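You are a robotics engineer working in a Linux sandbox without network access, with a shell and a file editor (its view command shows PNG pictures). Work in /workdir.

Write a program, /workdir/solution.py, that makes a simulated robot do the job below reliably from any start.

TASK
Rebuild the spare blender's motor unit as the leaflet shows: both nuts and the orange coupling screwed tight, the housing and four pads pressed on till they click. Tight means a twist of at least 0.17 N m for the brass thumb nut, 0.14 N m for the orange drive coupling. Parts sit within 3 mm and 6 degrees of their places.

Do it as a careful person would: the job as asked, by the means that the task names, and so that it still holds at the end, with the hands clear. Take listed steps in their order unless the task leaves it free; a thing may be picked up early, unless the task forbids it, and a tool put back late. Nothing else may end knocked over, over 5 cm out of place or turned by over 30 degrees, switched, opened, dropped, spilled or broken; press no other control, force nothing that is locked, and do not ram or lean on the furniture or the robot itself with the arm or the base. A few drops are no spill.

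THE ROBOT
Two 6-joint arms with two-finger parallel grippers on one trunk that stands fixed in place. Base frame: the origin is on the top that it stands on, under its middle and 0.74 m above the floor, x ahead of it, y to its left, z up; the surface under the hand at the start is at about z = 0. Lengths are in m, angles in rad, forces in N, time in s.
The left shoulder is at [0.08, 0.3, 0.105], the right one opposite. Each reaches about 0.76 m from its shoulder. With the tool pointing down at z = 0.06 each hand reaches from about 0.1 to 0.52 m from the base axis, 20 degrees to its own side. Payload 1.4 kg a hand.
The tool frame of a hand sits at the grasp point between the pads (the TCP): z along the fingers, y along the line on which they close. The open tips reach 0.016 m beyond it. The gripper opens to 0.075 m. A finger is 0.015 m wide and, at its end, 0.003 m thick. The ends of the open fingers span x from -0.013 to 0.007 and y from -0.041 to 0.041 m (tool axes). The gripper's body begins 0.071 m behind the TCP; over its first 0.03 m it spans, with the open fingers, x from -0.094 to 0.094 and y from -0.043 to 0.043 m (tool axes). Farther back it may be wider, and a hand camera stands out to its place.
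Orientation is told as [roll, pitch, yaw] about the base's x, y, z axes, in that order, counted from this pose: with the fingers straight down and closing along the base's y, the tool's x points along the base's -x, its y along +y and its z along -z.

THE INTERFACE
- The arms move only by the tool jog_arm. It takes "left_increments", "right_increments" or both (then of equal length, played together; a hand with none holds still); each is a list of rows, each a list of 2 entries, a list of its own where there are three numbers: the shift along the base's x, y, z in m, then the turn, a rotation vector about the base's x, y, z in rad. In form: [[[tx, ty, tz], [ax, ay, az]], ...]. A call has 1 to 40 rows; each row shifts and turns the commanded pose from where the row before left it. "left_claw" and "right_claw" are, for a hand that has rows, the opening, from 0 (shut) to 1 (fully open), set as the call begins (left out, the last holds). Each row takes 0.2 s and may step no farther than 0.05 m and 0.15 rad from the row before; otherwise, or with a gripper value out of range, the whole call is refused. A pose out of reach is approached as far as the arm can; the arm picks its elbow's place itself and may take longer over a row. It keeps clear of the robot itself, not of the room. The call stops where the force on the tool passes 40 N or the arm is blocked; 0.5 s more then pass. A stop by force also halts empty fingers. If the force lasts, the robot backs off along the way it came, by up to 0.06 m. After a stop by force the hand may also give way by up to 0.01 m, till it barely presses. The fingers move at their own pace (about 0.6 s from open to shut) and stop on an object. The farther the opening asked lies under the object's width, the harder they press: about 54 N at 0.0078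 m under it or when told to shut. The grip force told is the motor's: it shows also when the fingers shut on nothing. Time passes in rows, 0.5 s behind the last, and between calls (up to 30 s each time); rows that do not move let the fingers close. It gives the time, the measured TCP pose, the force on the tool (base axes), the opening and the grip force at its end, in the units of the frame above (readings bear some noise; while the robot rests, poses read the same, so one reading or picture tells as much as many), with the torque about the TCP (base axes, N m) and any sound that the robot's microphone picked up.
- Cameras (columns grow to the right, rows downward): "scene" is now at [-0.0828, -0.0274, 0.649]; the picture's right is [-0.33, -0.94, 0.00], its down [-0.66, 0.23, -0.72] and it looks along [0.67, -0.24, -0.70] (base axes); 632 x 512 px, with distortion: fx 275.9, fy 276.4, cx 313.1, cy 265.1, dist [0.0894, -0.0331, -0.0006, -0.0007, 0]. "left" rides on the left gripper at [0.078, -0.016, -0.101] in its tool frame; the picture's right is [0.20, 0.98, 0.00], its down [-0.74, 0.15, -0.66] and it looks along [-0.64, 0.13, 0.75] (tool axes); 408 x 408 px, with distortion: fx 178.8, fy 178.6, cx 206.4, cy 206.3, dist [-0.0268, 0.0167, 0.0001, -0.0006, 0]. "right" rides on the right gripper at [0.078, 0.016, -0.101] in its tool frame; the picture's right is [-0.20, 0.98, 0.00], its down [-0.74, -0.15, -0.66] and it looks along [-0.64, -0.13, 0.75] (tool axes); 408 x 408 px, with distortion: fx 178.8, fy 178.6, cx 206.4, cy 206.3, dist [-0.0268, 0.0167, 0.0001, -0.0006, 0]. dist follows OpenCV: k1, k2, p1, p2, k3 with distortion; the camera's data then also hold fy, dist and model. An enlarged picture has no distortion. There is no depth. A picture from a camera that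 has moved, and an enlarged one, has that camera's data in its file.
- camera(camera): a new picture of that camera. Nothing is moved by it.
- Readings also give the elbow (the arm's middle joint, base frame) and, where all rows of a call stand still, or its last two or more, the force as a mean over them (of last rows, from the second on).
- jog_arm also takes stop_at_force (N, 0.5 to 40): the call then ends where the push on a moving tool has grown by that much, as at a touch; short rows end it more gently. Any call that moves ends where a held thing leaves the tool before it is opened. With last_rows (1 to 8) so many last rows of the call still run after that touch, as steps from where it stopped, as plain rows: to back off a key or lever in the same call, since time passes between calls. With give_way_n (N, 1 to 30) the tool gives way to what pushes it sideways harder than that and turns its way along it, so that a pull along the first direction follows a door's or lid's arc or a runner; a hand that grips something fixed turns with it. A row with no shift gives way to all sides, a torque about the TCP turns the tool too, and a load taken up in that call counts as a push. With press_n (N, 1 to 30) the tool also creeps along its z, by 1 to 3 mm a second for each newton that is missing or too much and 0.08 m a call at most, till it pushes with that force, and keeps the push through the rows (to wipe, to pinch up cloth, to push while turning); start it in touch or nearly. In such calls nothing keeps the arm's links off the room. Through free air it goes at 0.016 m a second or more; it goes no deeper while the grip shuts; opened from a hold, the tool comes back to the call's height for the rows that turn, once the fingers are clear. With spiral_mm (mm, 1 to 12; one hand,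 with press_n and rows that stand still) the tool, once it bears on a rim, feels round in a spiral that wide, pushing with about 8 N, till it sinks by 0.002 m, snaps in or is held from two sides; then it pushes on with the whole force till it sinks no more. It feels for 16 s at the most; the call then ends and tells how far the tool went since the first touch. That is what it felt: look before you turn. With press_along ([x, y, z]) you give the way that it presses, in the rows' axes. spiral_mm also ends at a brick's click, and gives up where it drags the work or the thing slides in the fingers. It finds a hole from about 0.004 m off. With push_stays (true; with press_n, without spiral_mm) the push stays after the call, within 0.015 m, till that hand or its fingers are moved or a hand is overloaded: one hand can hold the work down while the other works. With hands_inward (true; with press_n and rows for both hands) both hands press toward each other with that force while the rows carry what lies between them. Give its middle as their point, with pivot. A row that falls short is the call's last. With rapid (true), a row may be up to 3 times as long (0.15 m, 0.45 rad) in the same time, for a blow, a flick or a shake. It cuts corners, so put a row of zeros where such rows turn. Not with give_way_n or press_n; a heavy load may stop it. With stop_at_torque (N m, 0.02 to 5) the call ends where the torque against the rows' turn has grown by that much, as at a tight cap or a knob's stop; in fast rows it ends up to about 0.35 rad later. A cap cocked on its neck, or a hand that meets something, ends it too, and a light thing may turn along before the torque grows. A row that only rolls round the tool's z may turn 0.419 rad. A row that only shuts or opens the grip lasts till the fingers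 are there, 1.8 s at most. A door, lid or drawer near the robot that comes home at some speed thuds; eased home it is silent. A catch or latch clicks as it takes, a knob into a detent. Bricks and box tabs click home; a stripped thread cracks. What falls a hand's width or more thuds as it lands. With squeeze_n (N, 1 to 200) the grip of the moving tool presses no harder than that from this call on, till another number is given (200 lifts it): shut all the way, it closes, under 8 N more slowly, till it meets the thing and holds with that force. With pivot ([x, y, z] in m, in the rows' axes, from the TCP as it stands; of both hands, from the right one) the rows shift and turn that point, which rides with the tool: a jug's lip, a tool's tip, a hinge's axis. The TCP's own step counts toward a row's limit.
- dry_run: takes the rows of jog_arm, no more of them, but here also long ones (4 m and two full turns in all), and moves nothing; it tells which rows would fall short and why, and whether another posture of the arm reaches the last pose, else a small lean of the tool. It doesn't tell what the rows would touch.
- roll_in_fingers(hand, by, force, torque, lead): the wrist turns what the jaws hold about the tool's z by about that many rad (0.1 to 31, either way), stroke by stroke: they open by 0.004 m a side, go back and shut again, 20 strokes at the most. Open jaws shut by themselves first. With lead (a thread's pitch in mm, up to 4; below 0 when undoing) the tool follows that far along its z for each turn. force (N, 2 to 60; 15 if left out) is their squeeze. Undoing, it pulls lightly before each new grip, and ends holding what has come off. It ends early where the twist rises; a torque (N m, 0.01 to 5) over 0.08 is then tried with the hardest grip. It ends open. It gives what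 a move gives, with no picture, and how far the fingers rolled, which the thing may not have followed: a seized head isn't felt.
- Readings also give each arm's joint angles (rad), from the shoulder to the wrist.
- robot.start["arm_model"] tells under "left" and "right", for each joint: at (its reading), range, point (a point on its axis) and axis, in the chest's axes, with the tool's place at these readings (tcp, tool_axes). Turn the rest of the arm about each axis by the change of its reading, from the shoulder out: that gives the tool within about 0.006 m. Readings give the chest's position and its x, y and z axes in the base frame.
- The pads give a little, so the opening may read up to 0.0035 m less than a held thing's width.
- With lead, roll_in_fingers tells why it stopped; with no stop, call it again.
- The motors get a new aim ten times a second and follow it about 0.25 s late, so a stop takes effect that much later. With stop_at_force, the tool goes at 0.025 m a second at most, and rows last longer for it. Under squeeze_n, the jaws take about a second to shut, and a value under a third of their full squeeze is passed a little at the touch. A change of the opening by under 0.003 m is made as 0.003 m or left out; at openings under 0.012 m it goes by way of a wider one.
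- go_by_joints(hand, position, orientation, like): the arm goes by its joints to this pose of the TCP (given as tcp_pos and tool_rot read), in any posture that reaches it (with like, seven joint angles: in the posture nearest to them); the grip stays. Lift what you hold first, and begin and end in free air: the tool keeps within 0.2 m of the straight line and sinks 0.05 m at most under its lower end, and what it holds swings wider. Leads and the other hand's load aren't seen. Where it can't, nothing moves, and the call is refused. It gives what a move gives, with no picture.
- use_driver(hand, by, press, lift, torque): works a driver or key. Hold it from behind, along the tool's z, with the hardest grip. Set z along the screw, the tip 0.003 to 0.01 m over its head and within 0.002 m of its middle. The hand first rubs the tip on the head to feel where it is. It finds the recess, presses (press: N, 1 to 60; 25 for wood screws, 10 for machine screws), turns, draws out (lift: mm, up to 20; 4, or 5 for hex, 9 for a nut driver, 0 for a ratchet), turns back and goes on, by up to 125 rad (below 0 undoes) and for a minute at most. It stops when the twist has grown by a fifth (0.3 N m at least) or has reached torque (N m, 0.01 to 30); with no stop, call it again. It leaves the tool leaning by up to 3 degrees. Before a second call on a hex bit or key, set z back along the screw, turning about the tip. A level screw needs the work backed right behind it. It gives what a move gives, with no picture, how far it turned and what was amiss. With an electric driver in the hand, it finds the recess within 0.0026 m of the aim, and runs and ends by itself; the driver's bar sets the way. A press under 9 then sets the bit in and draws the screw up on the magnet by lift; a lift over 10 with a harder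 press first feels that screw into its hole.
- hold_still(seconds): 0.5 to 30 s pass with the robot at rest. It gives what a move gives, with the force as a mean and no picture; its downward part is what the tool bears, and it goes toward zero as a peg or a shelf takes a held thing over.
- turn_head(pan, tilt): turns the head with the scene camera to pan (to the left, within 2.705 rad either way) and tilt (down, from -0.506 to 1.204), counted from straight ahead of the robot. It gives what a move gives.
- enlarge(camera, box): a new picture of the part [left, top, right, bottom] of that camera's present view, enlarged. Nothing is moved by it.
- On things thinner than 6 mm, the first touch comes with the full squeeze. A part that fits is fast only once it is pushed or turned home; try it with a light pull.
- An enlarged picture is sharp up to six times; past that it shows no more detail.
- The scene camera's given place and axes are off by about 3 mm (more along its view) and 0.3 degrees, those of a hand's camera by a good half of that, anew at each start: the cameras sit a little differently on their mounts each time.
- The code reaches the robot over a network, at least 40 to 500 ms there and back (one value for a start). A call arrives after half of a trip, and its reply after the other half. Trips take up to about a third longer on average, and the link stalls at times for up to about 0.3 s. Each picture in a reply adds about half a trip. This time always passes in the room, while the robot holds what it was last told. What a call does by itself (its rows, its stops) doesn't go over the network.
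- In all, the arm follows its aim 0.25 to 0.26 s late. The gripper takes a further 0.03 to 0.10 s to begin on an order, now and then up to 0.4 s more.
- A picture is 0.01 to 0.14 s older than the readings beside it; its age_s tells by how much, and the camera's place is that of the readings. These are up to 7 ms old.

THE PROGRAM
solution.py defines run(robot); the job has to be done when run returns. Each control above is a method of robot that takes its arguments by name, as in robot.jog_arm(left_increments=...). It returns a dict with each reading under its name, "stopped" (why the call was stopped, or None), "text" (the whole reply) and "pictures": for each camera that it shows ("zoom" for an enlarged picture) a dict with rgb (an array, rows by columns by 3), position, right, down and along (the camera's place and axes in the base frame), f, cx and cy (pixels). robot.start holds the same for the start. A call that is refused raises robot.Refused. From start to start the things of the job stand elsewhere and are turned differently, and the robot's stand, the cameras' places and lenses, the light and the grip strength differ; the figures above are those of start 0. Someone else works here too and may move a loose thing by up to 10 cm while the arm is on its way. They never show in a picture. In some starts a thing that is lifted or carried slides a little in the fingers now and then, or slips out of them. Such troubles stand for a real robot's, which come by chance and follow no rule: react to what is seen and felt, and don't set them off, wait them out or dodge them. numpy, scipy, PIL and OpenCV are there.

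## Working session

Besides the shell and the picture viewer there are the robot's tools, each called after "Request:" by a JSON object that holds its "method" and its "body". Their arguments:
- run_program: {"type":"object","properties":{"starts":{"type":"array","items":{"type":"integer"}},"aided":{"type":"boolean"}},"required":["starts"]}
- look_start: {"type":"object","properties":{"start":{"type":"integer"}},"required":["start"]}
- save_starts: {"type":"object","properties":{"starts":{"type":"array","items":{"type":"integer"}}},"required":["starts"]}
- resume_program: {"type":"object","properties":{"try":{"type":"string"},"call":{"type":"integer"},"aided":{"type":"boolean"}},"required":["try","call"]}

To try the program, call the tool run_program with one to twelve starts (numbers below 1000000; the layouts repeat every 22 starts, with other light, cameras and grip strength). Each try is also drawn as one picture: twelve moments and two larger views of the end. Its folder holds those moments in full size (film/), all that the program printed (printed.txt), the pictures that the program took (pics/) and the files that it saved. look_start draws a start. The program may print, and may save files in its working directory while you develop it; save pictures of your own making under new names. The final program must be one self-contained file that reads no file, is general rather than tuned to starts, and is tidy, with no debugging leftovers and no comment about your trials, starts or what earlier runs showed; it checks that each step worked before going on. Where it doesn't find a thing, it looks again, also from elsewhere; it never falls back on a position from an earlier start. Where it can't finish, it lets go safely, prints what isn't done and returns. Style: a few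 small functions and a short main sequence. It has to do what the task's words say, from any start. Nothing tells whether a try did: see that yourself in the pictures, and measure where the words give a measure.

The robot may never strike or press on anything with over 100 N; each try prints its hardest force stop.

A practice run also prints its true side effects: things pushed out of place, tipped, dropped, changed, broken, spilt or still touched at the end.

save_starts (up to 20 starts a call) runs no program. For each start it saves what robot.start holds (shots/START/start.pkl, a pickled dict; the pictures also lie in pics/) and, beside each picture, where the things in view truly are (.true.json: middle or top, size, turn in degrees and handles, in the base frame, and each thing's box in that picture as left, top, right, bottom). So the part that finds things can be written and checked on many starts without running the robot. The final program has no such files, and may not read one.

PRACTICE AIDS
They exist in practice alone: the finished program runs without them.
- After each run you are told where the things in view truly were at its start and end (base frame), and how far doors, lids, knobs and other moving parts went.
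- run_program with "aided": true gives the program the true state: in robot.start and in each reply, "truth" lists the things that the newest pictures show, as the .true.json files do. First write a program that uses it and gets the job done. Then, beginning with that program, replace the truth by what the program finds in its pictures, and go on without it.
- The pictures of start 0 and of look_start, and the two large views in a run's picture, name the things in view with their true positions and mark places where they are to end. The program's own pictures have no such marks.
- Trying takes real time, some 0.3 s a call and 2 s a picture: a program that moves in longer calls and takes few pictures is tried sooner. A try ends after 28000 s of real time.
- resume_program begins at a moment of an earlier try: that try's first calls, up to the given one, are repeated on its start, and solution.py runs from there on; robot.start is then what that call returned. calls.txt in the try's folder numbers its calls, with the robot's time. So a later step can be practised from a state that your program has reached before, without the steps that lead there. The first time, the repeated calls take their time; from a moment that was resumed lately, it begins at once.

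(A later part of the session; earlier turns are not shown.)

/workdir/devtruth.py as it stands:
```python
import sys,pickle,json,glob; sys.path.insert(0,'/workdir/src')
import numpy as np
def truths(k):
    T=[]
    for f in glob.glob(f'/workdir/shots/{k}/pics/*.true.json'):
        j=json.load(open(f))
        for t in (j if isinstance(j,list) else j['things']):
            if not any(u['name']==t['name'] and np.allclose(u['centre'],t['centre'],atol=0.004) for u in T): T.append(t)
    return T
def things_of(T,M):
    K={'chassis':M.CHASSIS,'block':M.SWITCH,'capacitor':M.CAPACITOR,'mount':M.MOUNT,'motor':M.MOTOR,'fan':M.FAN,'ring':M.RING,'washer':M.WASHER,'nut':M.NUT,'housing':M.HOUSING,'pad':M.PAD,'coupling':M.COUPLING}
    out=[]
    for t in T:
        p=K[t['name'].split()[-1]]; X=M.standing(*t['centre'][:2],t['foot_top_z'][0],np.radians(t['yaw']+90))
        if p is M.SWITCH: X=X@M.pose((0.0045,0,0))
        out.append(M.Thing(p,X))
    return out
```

View /tmp/a.png

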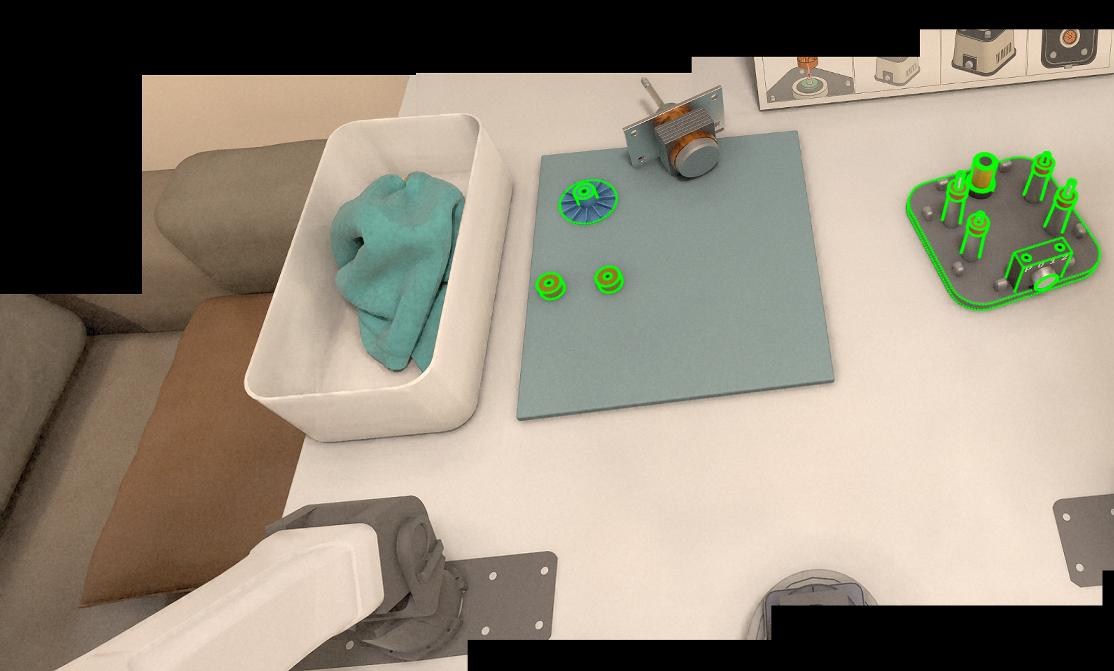

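```bash
cd /workdir && wc -l src/*.py devrun.py solution.py && cat solution.py devrun.py && cat src/a_geometry.py
```

```text
  192 src/a_geometry.py
  138 src/b_vision.py
  112 src/c_parts.py
   93 src/c_search.py
  186 src/d_arm.py
   56 src/e_plan.py
  174 src/f_bench.py
  111 src/g_job.py
  248 src/h_build.py
   71 devrun.py
   18 solution.py
 1399 total
import sys,traceback,resource; sys.path.insert(0,'/workdir')
from devrun import *
import h_build as M
from h_build import *
def run(robot):
    robot,b,label=load(robot,M)
    try:
        if b is None: b=STATE['job']=Bench(robot)
        for part in PARTS[1:]:
            for i,seat in list(enumerate(part.seats))[len(b.all(part,True)):]:
                if b.things and (i==0 or part is NUT): save(b,'before '+part.name)
                try: persist(b,Fitting(b,part,*seat),3)
                except Trouble as t:
                    note('GAVE UP',part.name,str(t)); print('gave up',part.name,t); free_hands(b)
                    if part in (MOUNT,MOTOR,HOUSING): return
                truth(b,part)
        b.park(); note('DONE',resource.getrusage(0).ru_maxrss)
    except Exception: note('CRASH',traceback.format_exc())
import sys,pickle,os,time; sys.path.insert(0,'/workdir/src'); sys.path.insert(0,'/workdir')
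import numpy as np, builtins, cv2
from PIL import Image
from devtruth import things_of
import b_vision as V
np.set_printoptions(linewidth=200,suppress=True,precision=1)
LOG=open('log.txt','w',buffering=1); STATE={'n':0,'job':None}
os.makedirs('v',exist_ok=True)
def fmt(a):
    if isinstance(a,np.ndarray): return str(a*1000)
    if isinstance(a,float): return '%.4g'%a
    return str(a)
def blockers(job,thing): return [b for t in job.things if t is not thing and np.linalg.norm(t.T[:2,3]-thing.T[:2,3])<0.2 for b in t.bodies()]
def note(tag,*a):
    job=STATE['job']; t=job.readings['time_s'] if job else 0
    if tag=='survey':
        v,th=a; from viz import draw
        draw(v,[(t.part.shape,t.T,(0,255,0)) for t in th],0.7).save('survey_%d.jpg'%t); pickle.dump(dict(rgb=cv2.imencode('.png',v.rgb)[1],f=v.f,centre=v.centre,T=v.T),open('survey_%d.pkl'%t,'wb'))
        print(f'{t:6.1f} survey',len(th),file=LOG)
    elif tag=='spot': pass
    elif tag=='truth': truth(job,a[0])
    elif len(a)>3 and hasattr(a[1],'rgb'):
        thing,v,T,s=a[:4]; n=STATE['n']=STATE['n']+1
        from viz import draw
        np.set_printoptions(precision=1)
        draw(v,[(thing.part.shape,T,(0,255,0))],min(1.0,900/v.rgb.shape[1]),blockers(job,thing),f'{n} {tag} {thing} {s:.2f}').save(f'v/{n:03d}.jpg',quality=85)
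        pickle.dump(dict(tag=tag,name=str(thing),rgb=cv2.imencode('.png',v.rgb)[1],f=v.f,centre=v.centre,T=v.T,blockers=v.blockers,others=blockers(job,thing),prior=thing.T,fit=T),open(f'v/{n:03d}.pkl','wb'))
        print(f'{t:6.1f} {tag} #{n} {thing} {s:.2f} d',fmt(V.gap(thing.T,T)),'at',fmt(T[:3,3]),file=LOG)
    else: print(f'{t:6.1f} {tag}',*map(fmt,a),file=LOG)
builtins.note=note
import glob
class Proxy:
    def __init__(s,r,start): s._r=r; s.start=start; s.n=0; s.Refused=r.Refused
    def __getattr__(s,k):
        f=getattr(s._r,k)
        def g(**a):
            s.n+=1; r=f(**a); x=[l for l in r['text'].split('\n') if l and not l.startswith(('left_','right_','chest','head','time_s','left joints','right joints'))]
            x=[l for l in x if not l.startswith('stops so far')]
            if x and k not in('camera','enlarge'): note('  <',k,' | '.join(x)[:400])
            return r
        return g
START=int(os.getcwd().split('start')[-1].split('_')[0])
def save(job,label,**extra):
    job.extra=extra
    r=job.robot; objs=(job,*job.arms)
    job.arms[0].call('hold_still',seconds=0.5)
    for o in objs: o.robot=None
    parts=sys.modules['c_parts'] if 'c_parts' in sys.modules else STATE['M']
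    class P(pickle.Pickler):
        def persistent_id(s,o): return o.name if isinstance(o,parts.Part) else None
    with open('ck_%.1f.pkl'%job.readings['time_s'],'wb') as f: P(f).dump((job,r.start,r.n,label))
    for o in objs: o.robot=r
    note('CHECKPOINT',label,'call',r.n)
def load(robot,M):
    STATE['M']=M
    if 'arm_model' in robot.start and robot.start['time_s']==0: return Proxy(robot,robot.start),None,None
    t=robot.start['time_s']; fs=[f for f in glob.glob(f'/workdir/runs/*start{START}*/ck_*.pkl') if abs(float(f.split('ck_')[1][:-4])-t)<0.35]
    class U(pickle.Unpickler):
        def persistent_load(s,n): return getattr(M,n.upper())
    job,start,n,label=U(open(sorted(fs)[-1],'rb')).load(); r=Proxy(robot,start); r.n=n
    for o in (job,*job.arms): o.robot=r
    job.readings.update(robot.start); STATE['job']=job
    return r,job,label
def truth(b,part):
    if 'truth' not in b.robot.start: return
    r=b.robot.camera(camera='scene').get('truth',[]); arm=min(b.arms,key=lambda a:a.tool[2,3])
    r=r+b.robot.camera(camera=arm.side).get('truth',[]); C=b.built(STATE['M'].CHASSIS).T; seen=[]
    for t in r:
        n=t['name'].split()[-1]
        if (n=='chassis' or part.name in t['name']) and np.linalg.norm(np.array(t['centre'][:2])-C[:2,3])<0.09 and t['centre'] not in seen:
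            seen.append(t['centre']); note('   TRUE',n,str([t['centre'][:2],t['foot_top_z'],t['yaw'],t['tilt']]))
import functools
import itertools
import re

import cv2
import numpy as np
from scipy.spatial import ConvexHull
from scipy.spatial.transform import Rotation

cv2.setNumThreads(1)
MM = 0.001
DOWN = np.diag([-1.0, 1.0, -1.0])


class Trouble(Exception):
    """A step did not work."""


# ---------------------------------------------------------------- poses

def turn(vector):
    return cv2.Rodrigues(np.array(vector, float))[0]


def turn_of(R):
    return Rotation.from_matrix(R).as_rotvec()


def pose(position=(0, 0, 0), R=np.eye(3)):
    T = np.eye(4)
    T[:3, :3], T[:3, 3] = R, position
    return T


def standing(x, y, z, yaw=0.0):
    return pose((x, y, z), turn((0, 0, yaw)))


def pointing(position, yaw, tilt=0.0):
    """A tool pose: heading yaw, the fingers tilted forward from straight down."""
    return pose(position, turn((0, 0, yaw)) @ turn((0, -tilt, 0)) @ DOWN)


def raised(T, dz):
    return pose((0, 0, dz)) @ T


def yaw_of(T):
    return np.arctan2(T[1, 0] - T[0, 1], T[0, 0] + T[1, 1])


def upright(T, z=None):
    return standing(T[0, 3], T[1, 3], T[2, 3] if z is None else z, yaw_of(T))


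def wrap(angle, period=2 * np.pi):
    return (angle + period / 2) % period - period / 2


def gap(A, B):
    """The shift and the turn, in base axes, that lead from pose A to pose B."""
    return np.r_[B[:3, 3] - A[:3, 3], turn_of(B[:3, :3] @ A[:3, :3].T)]


def moved(T, step):
    return pose(T[:3, 3] + step[:3], turn(step[3:]) @ T[:3, :3])


def apply(T, points):
    return points @ T[:3, :3].T + T[:3, 3]


inv, norm = np.linalg.inv, np.linalg.norm


# ---------------------------------------------------------------- shapes (given in mm, kept in m)

def rim(x, y, z, hx, hy, r, spacing):
    """Points and tangents round a level rounded rectangle."""
    points, tangents = [], []
    n = max(4, int(np.ceil(r * np.pi / 2 / spacing))) if r else 0
    for k, signs in enumerate([(1, 1), (-1, 1), (-1, -1), (1, -1)]):
        straight = 2 * ((hy if k % 2 else hx) - r)
        m = round(straight / spacing)
        a = np.r_[k + (np.arange(n) + 0.5) / max(n, 1), np.full(m, k + 1)] * np.pi / 2
        run = np.r_[np.zeros(n), (np.arange(m) + 0.5) / max(m, 1) * straight]
        t = np.c_[-np.sin(a), np.cos(a), 0 * a]
        corner = (x + signs[0] * (hx - r), y + signs[1] * (hy - r), z)
        points.append(corner + r * np.c_[np.cos(a), np.sin(a), 0 * a] + run[:, None] * t)
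        tangents.append(t)
    return np.vstack(points) * MM, np.vstack(tangents)


def segment(a, b, spacing):
    a, b = np.array(a, float), np.array(b, float)
    n = max(2, int(norm(b - a) / spacing))
    return (a + np.outer((np.arange(n) + 0.5) / n, b - a)) * MM, np.tile((b - a) / norm(b - a), (n, 1))


def hull(points):
    """The bounding planes of a convex body."""
    return np.unique(np.round(ConvexHull(points).equations, 6), axis=0)


class Solid:
    """An upright cylinder or rounded box, wider by flare at its foot; with no height, a level outline.

    shows names the edges that a picture shows clearly: t(op rim), b(ottom rim), s(ides).
    """

    def __init__(self, x, y, z0, z1, r, half=None, flare=0.0, shows="ts"):
        hx, hy = half or (r, r)
        self.size, self.shows = (x, y, z0, z1, r, hx, hy, flare), shows
        self.spacing = float(np.clip((hx + hy) / 16, 0.9, 3))
        ends = {"t": (z1, 0), "b": (z0, flare)}
        self.rims = [rim(x, y, z, hx + g, hy + g, r and r + g, self.spacing)
                     for key, (z, g) in ends.items() if key in shows]
        self.planes, self.surface = None, np.zeros((0, 3))
        if z1 > z0:
            self.planes = hull(self.rings([(z0 + 0.15, flare - 0.15), (z1 - 0.15, -0.15)], 1e3))
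            sides = np.linspace((z0, flare), (z1, 0), int((z1 - z0) / 8) + 2)
            self.surface = self.rings([*sides, *[(z1, -g) for g in np.arange(8, min(hx, hy), 8)]], 8)

    def rings(self, levels, spacing):
        """Points round the solid at these heights, each with its growth in width."""
        x, y, _, _, r, hx, hy, _ = self.size
        return np.vstack([rim(x, y, z, hx + g, hy + g, max(r + g, 0.3), spacing)[0] for z, g in levels])

    def edges(self, eye):
        """Points and tangents of the rims, and of the sides as seen from eye."""
        x, y, z0, z1, r, hx, hy, flare = self.size
        found = list(self.rims)
        if z1 > z0 and "s" in self.shows:
            for signs in {(a * (hx > r), b * (hy > r)) for a in (1, -1) for b in (1, -1)}:
                centre = np.array([x + signs[0] * (hx - r), y + signs[1] * (hy - r)])
                d = eye[:2] / MM - centre
                spread = np.arccos(np.clip((r + flare * (z1 - eye[2] / MM) / (z1 - z0)) / norm(d), -1, 1))
                for a in np.arctan2(d[1], d[0]) + np.array([spread, -spread])[:2 if r else 1]:
                    n = np.array([np.cos(a), np.sin(a)])
                    if not r or (0 < spread < np.pi and min(n * signs) >= 0):
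                        found.append(segment([*centre + (r + flare) * n, z0], [*centre + r * n, z1],
                                             1.3 * self.spacing))
        return found


class Wire:
    """A line of straight edges that hides nothing."""
    planes, surface = None, np.zeros((0, 3))

    def __init__(self, *points):
        self.lines = [segment(a, b, 0.8) for a, b in zip(points, points[1:])]

    def edges(self, eye):
        return self.lines


class Mark(Wire):
    """A line on a shape's -x face, which counts only where that face is seen fairly squarely."""

    def edges(self, eye):
        return self.lines if self.lines[0][0][0, 0] - eye[0] > 0.25 * norm(eye) else []


class Shield(Wire):
    """A body that hides edges and shows none."""

    def __init__(self, planes):
        self.lines, self.planes = [], planes


def hole(x, y, z, r):
    return Solid(x, y, z, z, r)


def bodies(shape, T):
    """The planes of a shape's solids, with the shape at pose T."""
    return [s.planes @ inv(T) for s in shape if s.planes is not None]


def hidden(points, eye, planes):
    """Which points the convex body hides from eye."""
    a, b = (planes[:, :3] @ np.atleast_2d(p).T + planes[:, 3:] for p in (points, eye))
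    out = ~((a > 0) & (b > 0)).any(0)
    a = a[:, out]
    t = a / (a - b + 1e-15)
    out[out] = np.where(a > 0, t, 0).max(0) < np.where(b > 0, t, 1).min(0)
    return out


def clearance(points, obstacles):
    """Roughly the least distance from the points to the convex obstacles; below 0 inside one."""
    return min((p[:, :3] @ points.T + p[:, 3:]).max(0).min(initial=1.0) for p in obstacles)
```

```bash
cd /workdir && cat src/b_vision.py src/c_parts.py
```

```text
from a_geometry import *  # dev


# ---------------------------------------------------------------- pictures

def camera_pose(picture):
    axes = np.c_[picture["right"], picture["down"], picture["along"]]
    return pose(picture["position"], Rotation.from_matrix(axes).as_matrix())


class View:
    """An undistorted picture, its camera's pose, and the bodies that are known to block it."""

    def __init__(self, picture, T, blockers=()):
        self.rgb, self.f, self.centre = picture["rgb"], picture["f"], np.array([picture["cx"], picture["cy"]])
        self.T, self.blockers = T, list(blockers)

    def tones(self):
        return cv2.GaussianBlur(np.sqrt(self.rgb + np.float32(4)), (0, 0), 0.8)

    def pixels(self, points):
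        X = apply(inv(self.T), points)
        return self.centre + self.f * X[..., :2] / np.maximum(X[..., 2:], 0.01)

    def slid(self, T, z):
        """Pose T slid along the line of sight to height z."""
        ray = T[:3, 3] - self.T[:3, 3]
        return pose(ray * (z - T[2, 3]) / ray[2]) @ T

    def inside(self, pixels):
        return ((pixels > 4) & (pixels < np.array(self.rgb.shape[1::-1]) - 5)).all(-1)

    def sample(self, pixels):
        u = pixels.astype(np.float32)
        return cv2.remap(self.tones, u[..., 0], u[..., 1], cv2.INTER_LINEAR, borderMode=cv2.BORDER_REPLICATE)

    def outline(self, shape, T, others=()):
        """The points and tangents, in the shape's own frame, of its edges that are in sight at pose T."""
        eye = (inv(T) @ self.T)[:3, 3]
        P, D = (np.vstack(c) for c in zip(*[e for s in shape for e in s.edges(eye)]))
        keep = self.inside(self.pixels(apply(T, P)))
        for planes in [b @ T for b in [*self.blockers, *others]] + bodies(shape, np.eye(4)):
            keep[keep] = ~hidden(P[keep], eye, planes)
        return P[keep], D[keep]

    def normals(self, P, D, T):
        U = self.pixels(apply(T, P))
        d = self.pixels(apply(T, P + 1e-5 * D)) - U
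        return U, np.c_[-d[:, 1], d[:, 0]] / (norm(d, axis=1)[:, None] + 1e-12)

    def edges_near(self, U, N, reach):
        """For each pixel, the best edge within reach along its normal, and the strength of that edge."""
        k = np.arange(-int(reach) - 3, int(reach) + 4)
        line = U[:, None] + k[:, None] * N[:, None]
        profile = sum(self.sample(line + j * N[:, None, ::-1] * (1, -1)) for j in (-1.5, 0, 1.5)) / 3
        g = norm(profile[:, 2:] - profile[:, :-2], axis=2) / 2
        mid, k, i = g[:, 1:-1], k[2:-2], np.arange(len(U))
        merit = ((mid >= g[:, :-2]) & (mid > g[:, 2:])) * np.minimum(mid, 0.5 + 0.2 * mid)
        j = (merit * np.exp(-0.5 * (k / (0.6 * reach)) ** 2)).argmax(1)
        a, b, c, found = g[i, j], g[i, j + 1], g[i, j + 2], merit[i, j] > 0
        offset = k[j] + 0.5 * (a - c) / np.minimum(a - 2 * b + c, -1e-6)
        return U + (offset * found)[:, None] * N, b * found


def edge_maps(tones, blur):
    """How clearly an edge runs through each pixel, for eight directions of its normal."""
    smooth = cv2.GaussianBlur(tones, (0, 0), blur)
    gx, gy = (cv2.Sobel(smooth, -1, *d, scale=max(blur, 1) / 8) for d in ((1, 0), (0, 1)))
    xx, xy, yy = (np.einsum("ijk,ijk->ij", a, b) for a, b in ((gx, gx), (gx, gy), (gy, gy)))
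    angles = np.arange(8, dtype=np.float32) * np.pi / 8
    across = np.array([np.sqrt(abs(xx * c * c + 2 * xy * c * s + yy * s * s))
                       for c, s in zip(np.cos(angles), np.sin(angles))])
    return np.clip(across - np.roll(across, 4, axis=0), 0, 0.4) / 0.4


def zoom(robot, camera, wide, T, points, margin, blockers=()):
    """An enlarged view that holds the points with a margin round them; the camera is at pose T."""
    X = apply(inv(T), points)
    depth, size = np.maximum(X[:, 2:], 0.02), np.array(wide["rgb"].shape[1::-1])
    middle, spare = (wide["cx"], wide["cy"]) + wide["f"] * X[:, :2] / depth, wide["f"] * margin / depth
    low, high = np.clip((middle - spare).min(0), 0, size), np.clip((middle + spare).max(0), 0, size)
    half = size / 2 * max(((high - low) / size).max(), 1 / 6)
    centre = np.clip((low + high) / 2, half, size - half)
    reply = robot.enlarge(camera=camera, box=[float(v) for v in (*centre - half, *centre + half)])
    return View(reply["pictures"]["zoom"], T, blockers)


def direction_bins(N):
    return np.round(np.arctan2(N[:, 1], N[:, 0]) / np.pi * 8).astype(int) % 8


def snap(view, shape, T, reach, others=()):
    """Pose T shifted across the view, by up to reach, so that the outline lies best on edges."""
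    P, D = view.outline(shape, T, others)
    if len(P) < 12:
        return T
    every = len(P) // 300 + 1
    U, N = view.normals(P[::every], D[::every], T)
    per_pixel = apply(inv(view.T) @ T, P)[:, 2].mean() / view.f
    k = max(1, round(reach / per_pixel / 25))
    n = int(reach / per_pixel / k) + 1
    low, high = np.round(U).min(0) - n * k, np.round(U).max(0) + n * k + 1
    pixels = np.stack(np.meshgrid(*map(np.arange, low, high)), -1)
    maps = edge_maps(view.sample(pixels), 0.8 * k)
    total = sum(maps[b, v:v + 2 * n * k + 1:k, u:u + 2 * n * k + 1:k]
                for b, (u, v) in zip(direction_bins(N), (np.round(U) - low - n * k).astype(int)))
    shift = (np.array(np.unravel_index(total.argmax(), total.shape))[::-1] - n) * k * per_pixel
    return pose(view.T[:3, :2] @ shift) @ T


def fit(view, shape, T, doubt, reach=0.0, others=()):
    """The pose near T at which the shape's edges lie on the picture's, and the share of them that do.

    doubt says how far T may be off: (sideways, up, tilt, yaw). reach is the width of a first rough search.
    """
    prior, stiffness = T, np.diag(1 / np.array(doubt)[[0, 0, 1, 2, 2, 3]] ** 2)
    if reach:
        T = snap(view, shape, T, reach, others)
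    for stage, window in enumerate((11, 8, 6, 4.5, 3.2, 2.5, 2.5)):
        if stage % 3 == 0:
            P, D = view.outline(shape, T, others)
            if len(P) < 12:
                return T, 0.0
        U, N = view.normals(P, D, T)
        targets, strength = view.edges_near(U, N, window)
        for width in np.array([0.5, 0.3, 0.2]) * window:
            local = inv(view.T) @ T
            X = apply(local, P)
            miss = ((targets - view.pixels(apply(T, P))) * N).sum(1)
            A = (np.c_[N, -(N * X[:, :2]).sum(1) / X[:, 2]] * view.f / X[:, 2:]) @ local[:3, :3]
            J = np.c_[A, np.cross(P, A)]
            weight = 0.5 * np.clip((strength - 0.08) / 0.25, 0, 1) / (1 + (miss / width) ** 2) ** 2
            drift = gap(np.eye(4), inv(prior) @ T)
            step = np.linalg.solve(J.T @ (J * weight[:, None]) + stiffness,
                                   J.T @ (weight * miss) - stiffness @ drift)
            T = T @ pose(step[:3], turn(step[3:]))
    return T, float(np.mean((abs(miss) < 1) & (strength > 0.15)))
from b_vision import *  # dev


# ---------------------------------------------------------------- the parts

class Part:
    """A kind of part. Its frame is at the middle of its foot; the switch's side of the unit is -x.

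    colour: that of the first solid's top, as in tint().
    grip: the width between the fingers, the height of their tips over the foot, the top of what they hold.
    seats: (x, y, z, entry) in the chassis's frame, where entry is the foot's height as it meets its guide.
    period: the turn after which it looks the same, 0 if it is round.
    across: the heading of the hand that it has to be gripped with, if any.
    """

    def __init__(self, name, shape, colour, grip, seats, period=0.0, squeeze=25, across=None):
        self.name, self.shape, self.colour = name, shape, np.array(colour, np.float32)
        self.period, self.squeeze, self.across = period, squeeze, across
        self.width, self.tips, self.top = np.array(grip) * MM
        self.seats = [(pose(np.array(s[:3]) * MM), (s[3] - s[2]) * MM) for s in seats]
        self.surface = np.vstack([s.surface for s in shape])
        self.radius, self.height = norm(self.surface[:, :2], axis=1).max(), self.surface[:, 2].max()
        self.envelope = hull(self.surface)


def tube(r, bore, height):
    return [Solid(0, 0, 0, height, r, shows="tbs"), hole(0, 0, height, bore)]


CORNERS = [(1, 1), (-1, -1), (1, -1), (-1, 1)]
PINS = [(22 * a, 46 * b, 88 if a == b else 80.3) for a, b in CORNERS]
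PEGS = [(44 * a, 44 * b) for a, b in CORNERS]

CHASSIS = Part("chassis", [
    Solid(0, 0, 4.6, 14.7, 29.7, (78.5, 78.5), shows="tbs"),
    Solid(52.3, 0, 14.7, 25.4, 14), hole(52.3, 0, 25.4, 11.2),
    *[Solid(-66.3, y, 14.7, 30.1, 2.6) for y in (17, -17)],
    *[Solid(x, y, 14.7, 59.3, 7.5, flare=1.6) for x, y, _ in PINS],
    *[Solid(x, y, 59.3, top, 3 if top > 85 else 2.7) for x, y, top in PINS],
], (0, 0.04, -1.05), grip=(0, 0, 0), seats=[(0, 0, 0, 0)], period=2 * np.pi)
CAPACITOR = Part("capacitor", [Solid(0, 0, 0, 41.3, 11, shows="tbs"), hole(0, 0, 42, 7.95)],
                 (0.2, -1.3, -0.2), grip=(22, 26, 41), seats=[(52.3, 0, 14.5, 25.4)])
SWITCH = Part("switch", [
    Solid(0, 0, 0, 42, 0, (9, 25), shows="tbs"), hole(0, 17.15, 42, 3.5), hole(0, -17.15, 42, 3.5),
    Solid(-13.5, 0, 7, 27, 0, (4.4, 10), shows=""),
    Mark(*[(-18, 11.3 * np.cos(a), 17.2 + 11.3 * np.sin(a)) for a in np.linspace(0, 2 * np.pi, 17)]),
], (0, 0, -1.45), grip=(18, 32, 42), seats=[(-66.3, 0, 14.5, 30.1)], period=2 * np.pi, across=np.pi / 2)
MOUNT = Part("mount", tube(9, 3.5, 10), (0.95, -0.27, -1.15), grip=(18, 2.5, 10),
             seats=[(x, y, 59.1, top) for x, y, top in PINS], squeeze=12)
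MOTOR = Part("motor", [
    Solid(0, 0, 51.8, 55, 0, (32, 56), shows="tbs"), Solid(0, 0, 0, 51.8, 6, (28, 28), shows=""),
    Solid(0, 0, 55, 74.8, 14.85), Solid(0, 0, 74.8, 128, 3.85), *[hole(x, y, 55, 3.65) for x, y, _ in PINS],
], (0.06, -0.09, -0.8), grip=(29.7, 58, 75), seats=[(0, 0, 17.6, 36.2)], period=np.pi, squeeze=54)
NUT = Part("nut", [Solid(0, 0, 2.6, 13.7, 11.15, shows="tbs"), hole(0, 0, 14, 3.4)], (0.3, -1.35, -0.9),
           grip=(22.4, 4, 14), seats=[(x, y, 72.2, top) for x, y, top in PINS[:2]])
FAN = Part("fan", [Solid(0, 0, 0, 2, 29, shows="t"), Solid(0, 0, 2, 18.5, 10), hole(0, 0, 18.5, 4.4)],
           (-0.65, 0.46, -1.15), grip=(20, 10, 18.5), seats=[(0, 0, 92.3, 145.6)])
HOUSING = Part("housing", [
    Solid(0, 0, 99.3, 103.8, 27, (66.6, 66.6), shows="t"), Solid(0, 0, 2.3, 99.3, 21.8, (67.1, 67.1), 7.9, "tbs"),
    Solid(0, 0, 103.8, 118.5, 21), hole(0, 0, 118.5, 5.8), *[Solid(x, y, 103.8, 111.5, 3.5) for x, y in PEGS],
    Mark((-75, -26, 2.3), (-71.6, -26, 44.2), (-71.6, 26, 44.2), (-75, 26, 2.3)),
], (0.04, -0.02, -1.45), grip=(42, 106, 118), seats=[(0, 0, 14, 55)], period=2 * np.pi, squeeze=54)
RING = Part("ring", tube(29, 21.6, 11.5), (0.04, -0.08, 0.1), grip=(58, 2.5, 11.5), seats=[(0, 0, 118, 132.5)])
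WASHER = Part("washer", tube(14, 4.3, 3.8), (-0.76, -0.56, -0.5), grip=(28, -3.5, 4), seats=[(0, 0, 132.5, 146)])
COUPLING = Part("coupling", [*tube(16, 4.3, 12), Solid(0, 0, 12, 18, 0.5, shows="")], (0.7, -1.2, -0.8),
                grip=(32, 3, 12), seats=[(0, 0, 136.3, 146)])
PAD = Part("pad", [Solid(0, 0, 0, 13, 9, shows="tbs")], (-0.02, 0.04, -0.26), grip=(18, 4, 14),
           seats=[(x, y, 118.5, 125.5) for x, y in PEGS], squeeze=40)
PARTS = [CHASSIS, CAPACITOR, SWITCH, MOUNT, MOTOR, NUT, FAN, HOUSING, RING, WASHER, COUPLING, PAD]


class Thing:
    """One part and where it is."""

    def __init__(self, part, T):
        self.part, self.T, self.z, self.seated = part, T, T[2, 3], part is CHASSIS

    def __str__(self):
        return self.part.name

    def surface(self):
        return apply(self.T, self.part.surface)

    def bodies(self):
        return bodies(self.part.shape, self.T)


# ---------------------------------------------------------------- the hand, in its tool frame

TIP = 0.014
FINGER = np.array([(7, 0, 14), (7, 2.5, 14), (-8, 0, 15), (-8, 2.5, 15), (8, 0, -63), (8, 24, -55),
                   (4, 25, -63), (-62, 0, -63), (-50, 24, -63)])


def box(low, high):
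    return np.array(list(itertools.product(*zip(low, high))))


@functools.lru_cache(None)
def hand_hulls(opening):
    """The corners and planes of the two fingers, the gripper's body and its camera, at an opening in mm."""
    half = max(45, opening / 2 + 26)
    blocks = [(FINGER + (0, opening / 2, 0)) * (1, s, 1) for s in (1, -1)]
    blocks += [box((-85, -half, -190), (9, half, -64)), box((9, -38, -135), (102, 38, -88))]
    return np.vstack(blocks) * MM, [hull(b * MM) for b in blocks]


def finger_wires(opening):
    """The fingers' edges that the hand's own camera sees, at an opening in mm."""
    lines = [[(6.45, 2.85, 12.5), (6.6, 7.45, -13.5), (6.55, 22.5, -49.5)],
             [(-6.35, 0, 13.5), (-42.4, 0, -34.5)], [(6.4, 0, 13.4), (-5.3, 0, 14.4)]]
    return [Wire(*(np.array(line) + (0, opening / 2, 0)) * (1, s, 1)) for line in lines for s in (1, -1)]
```

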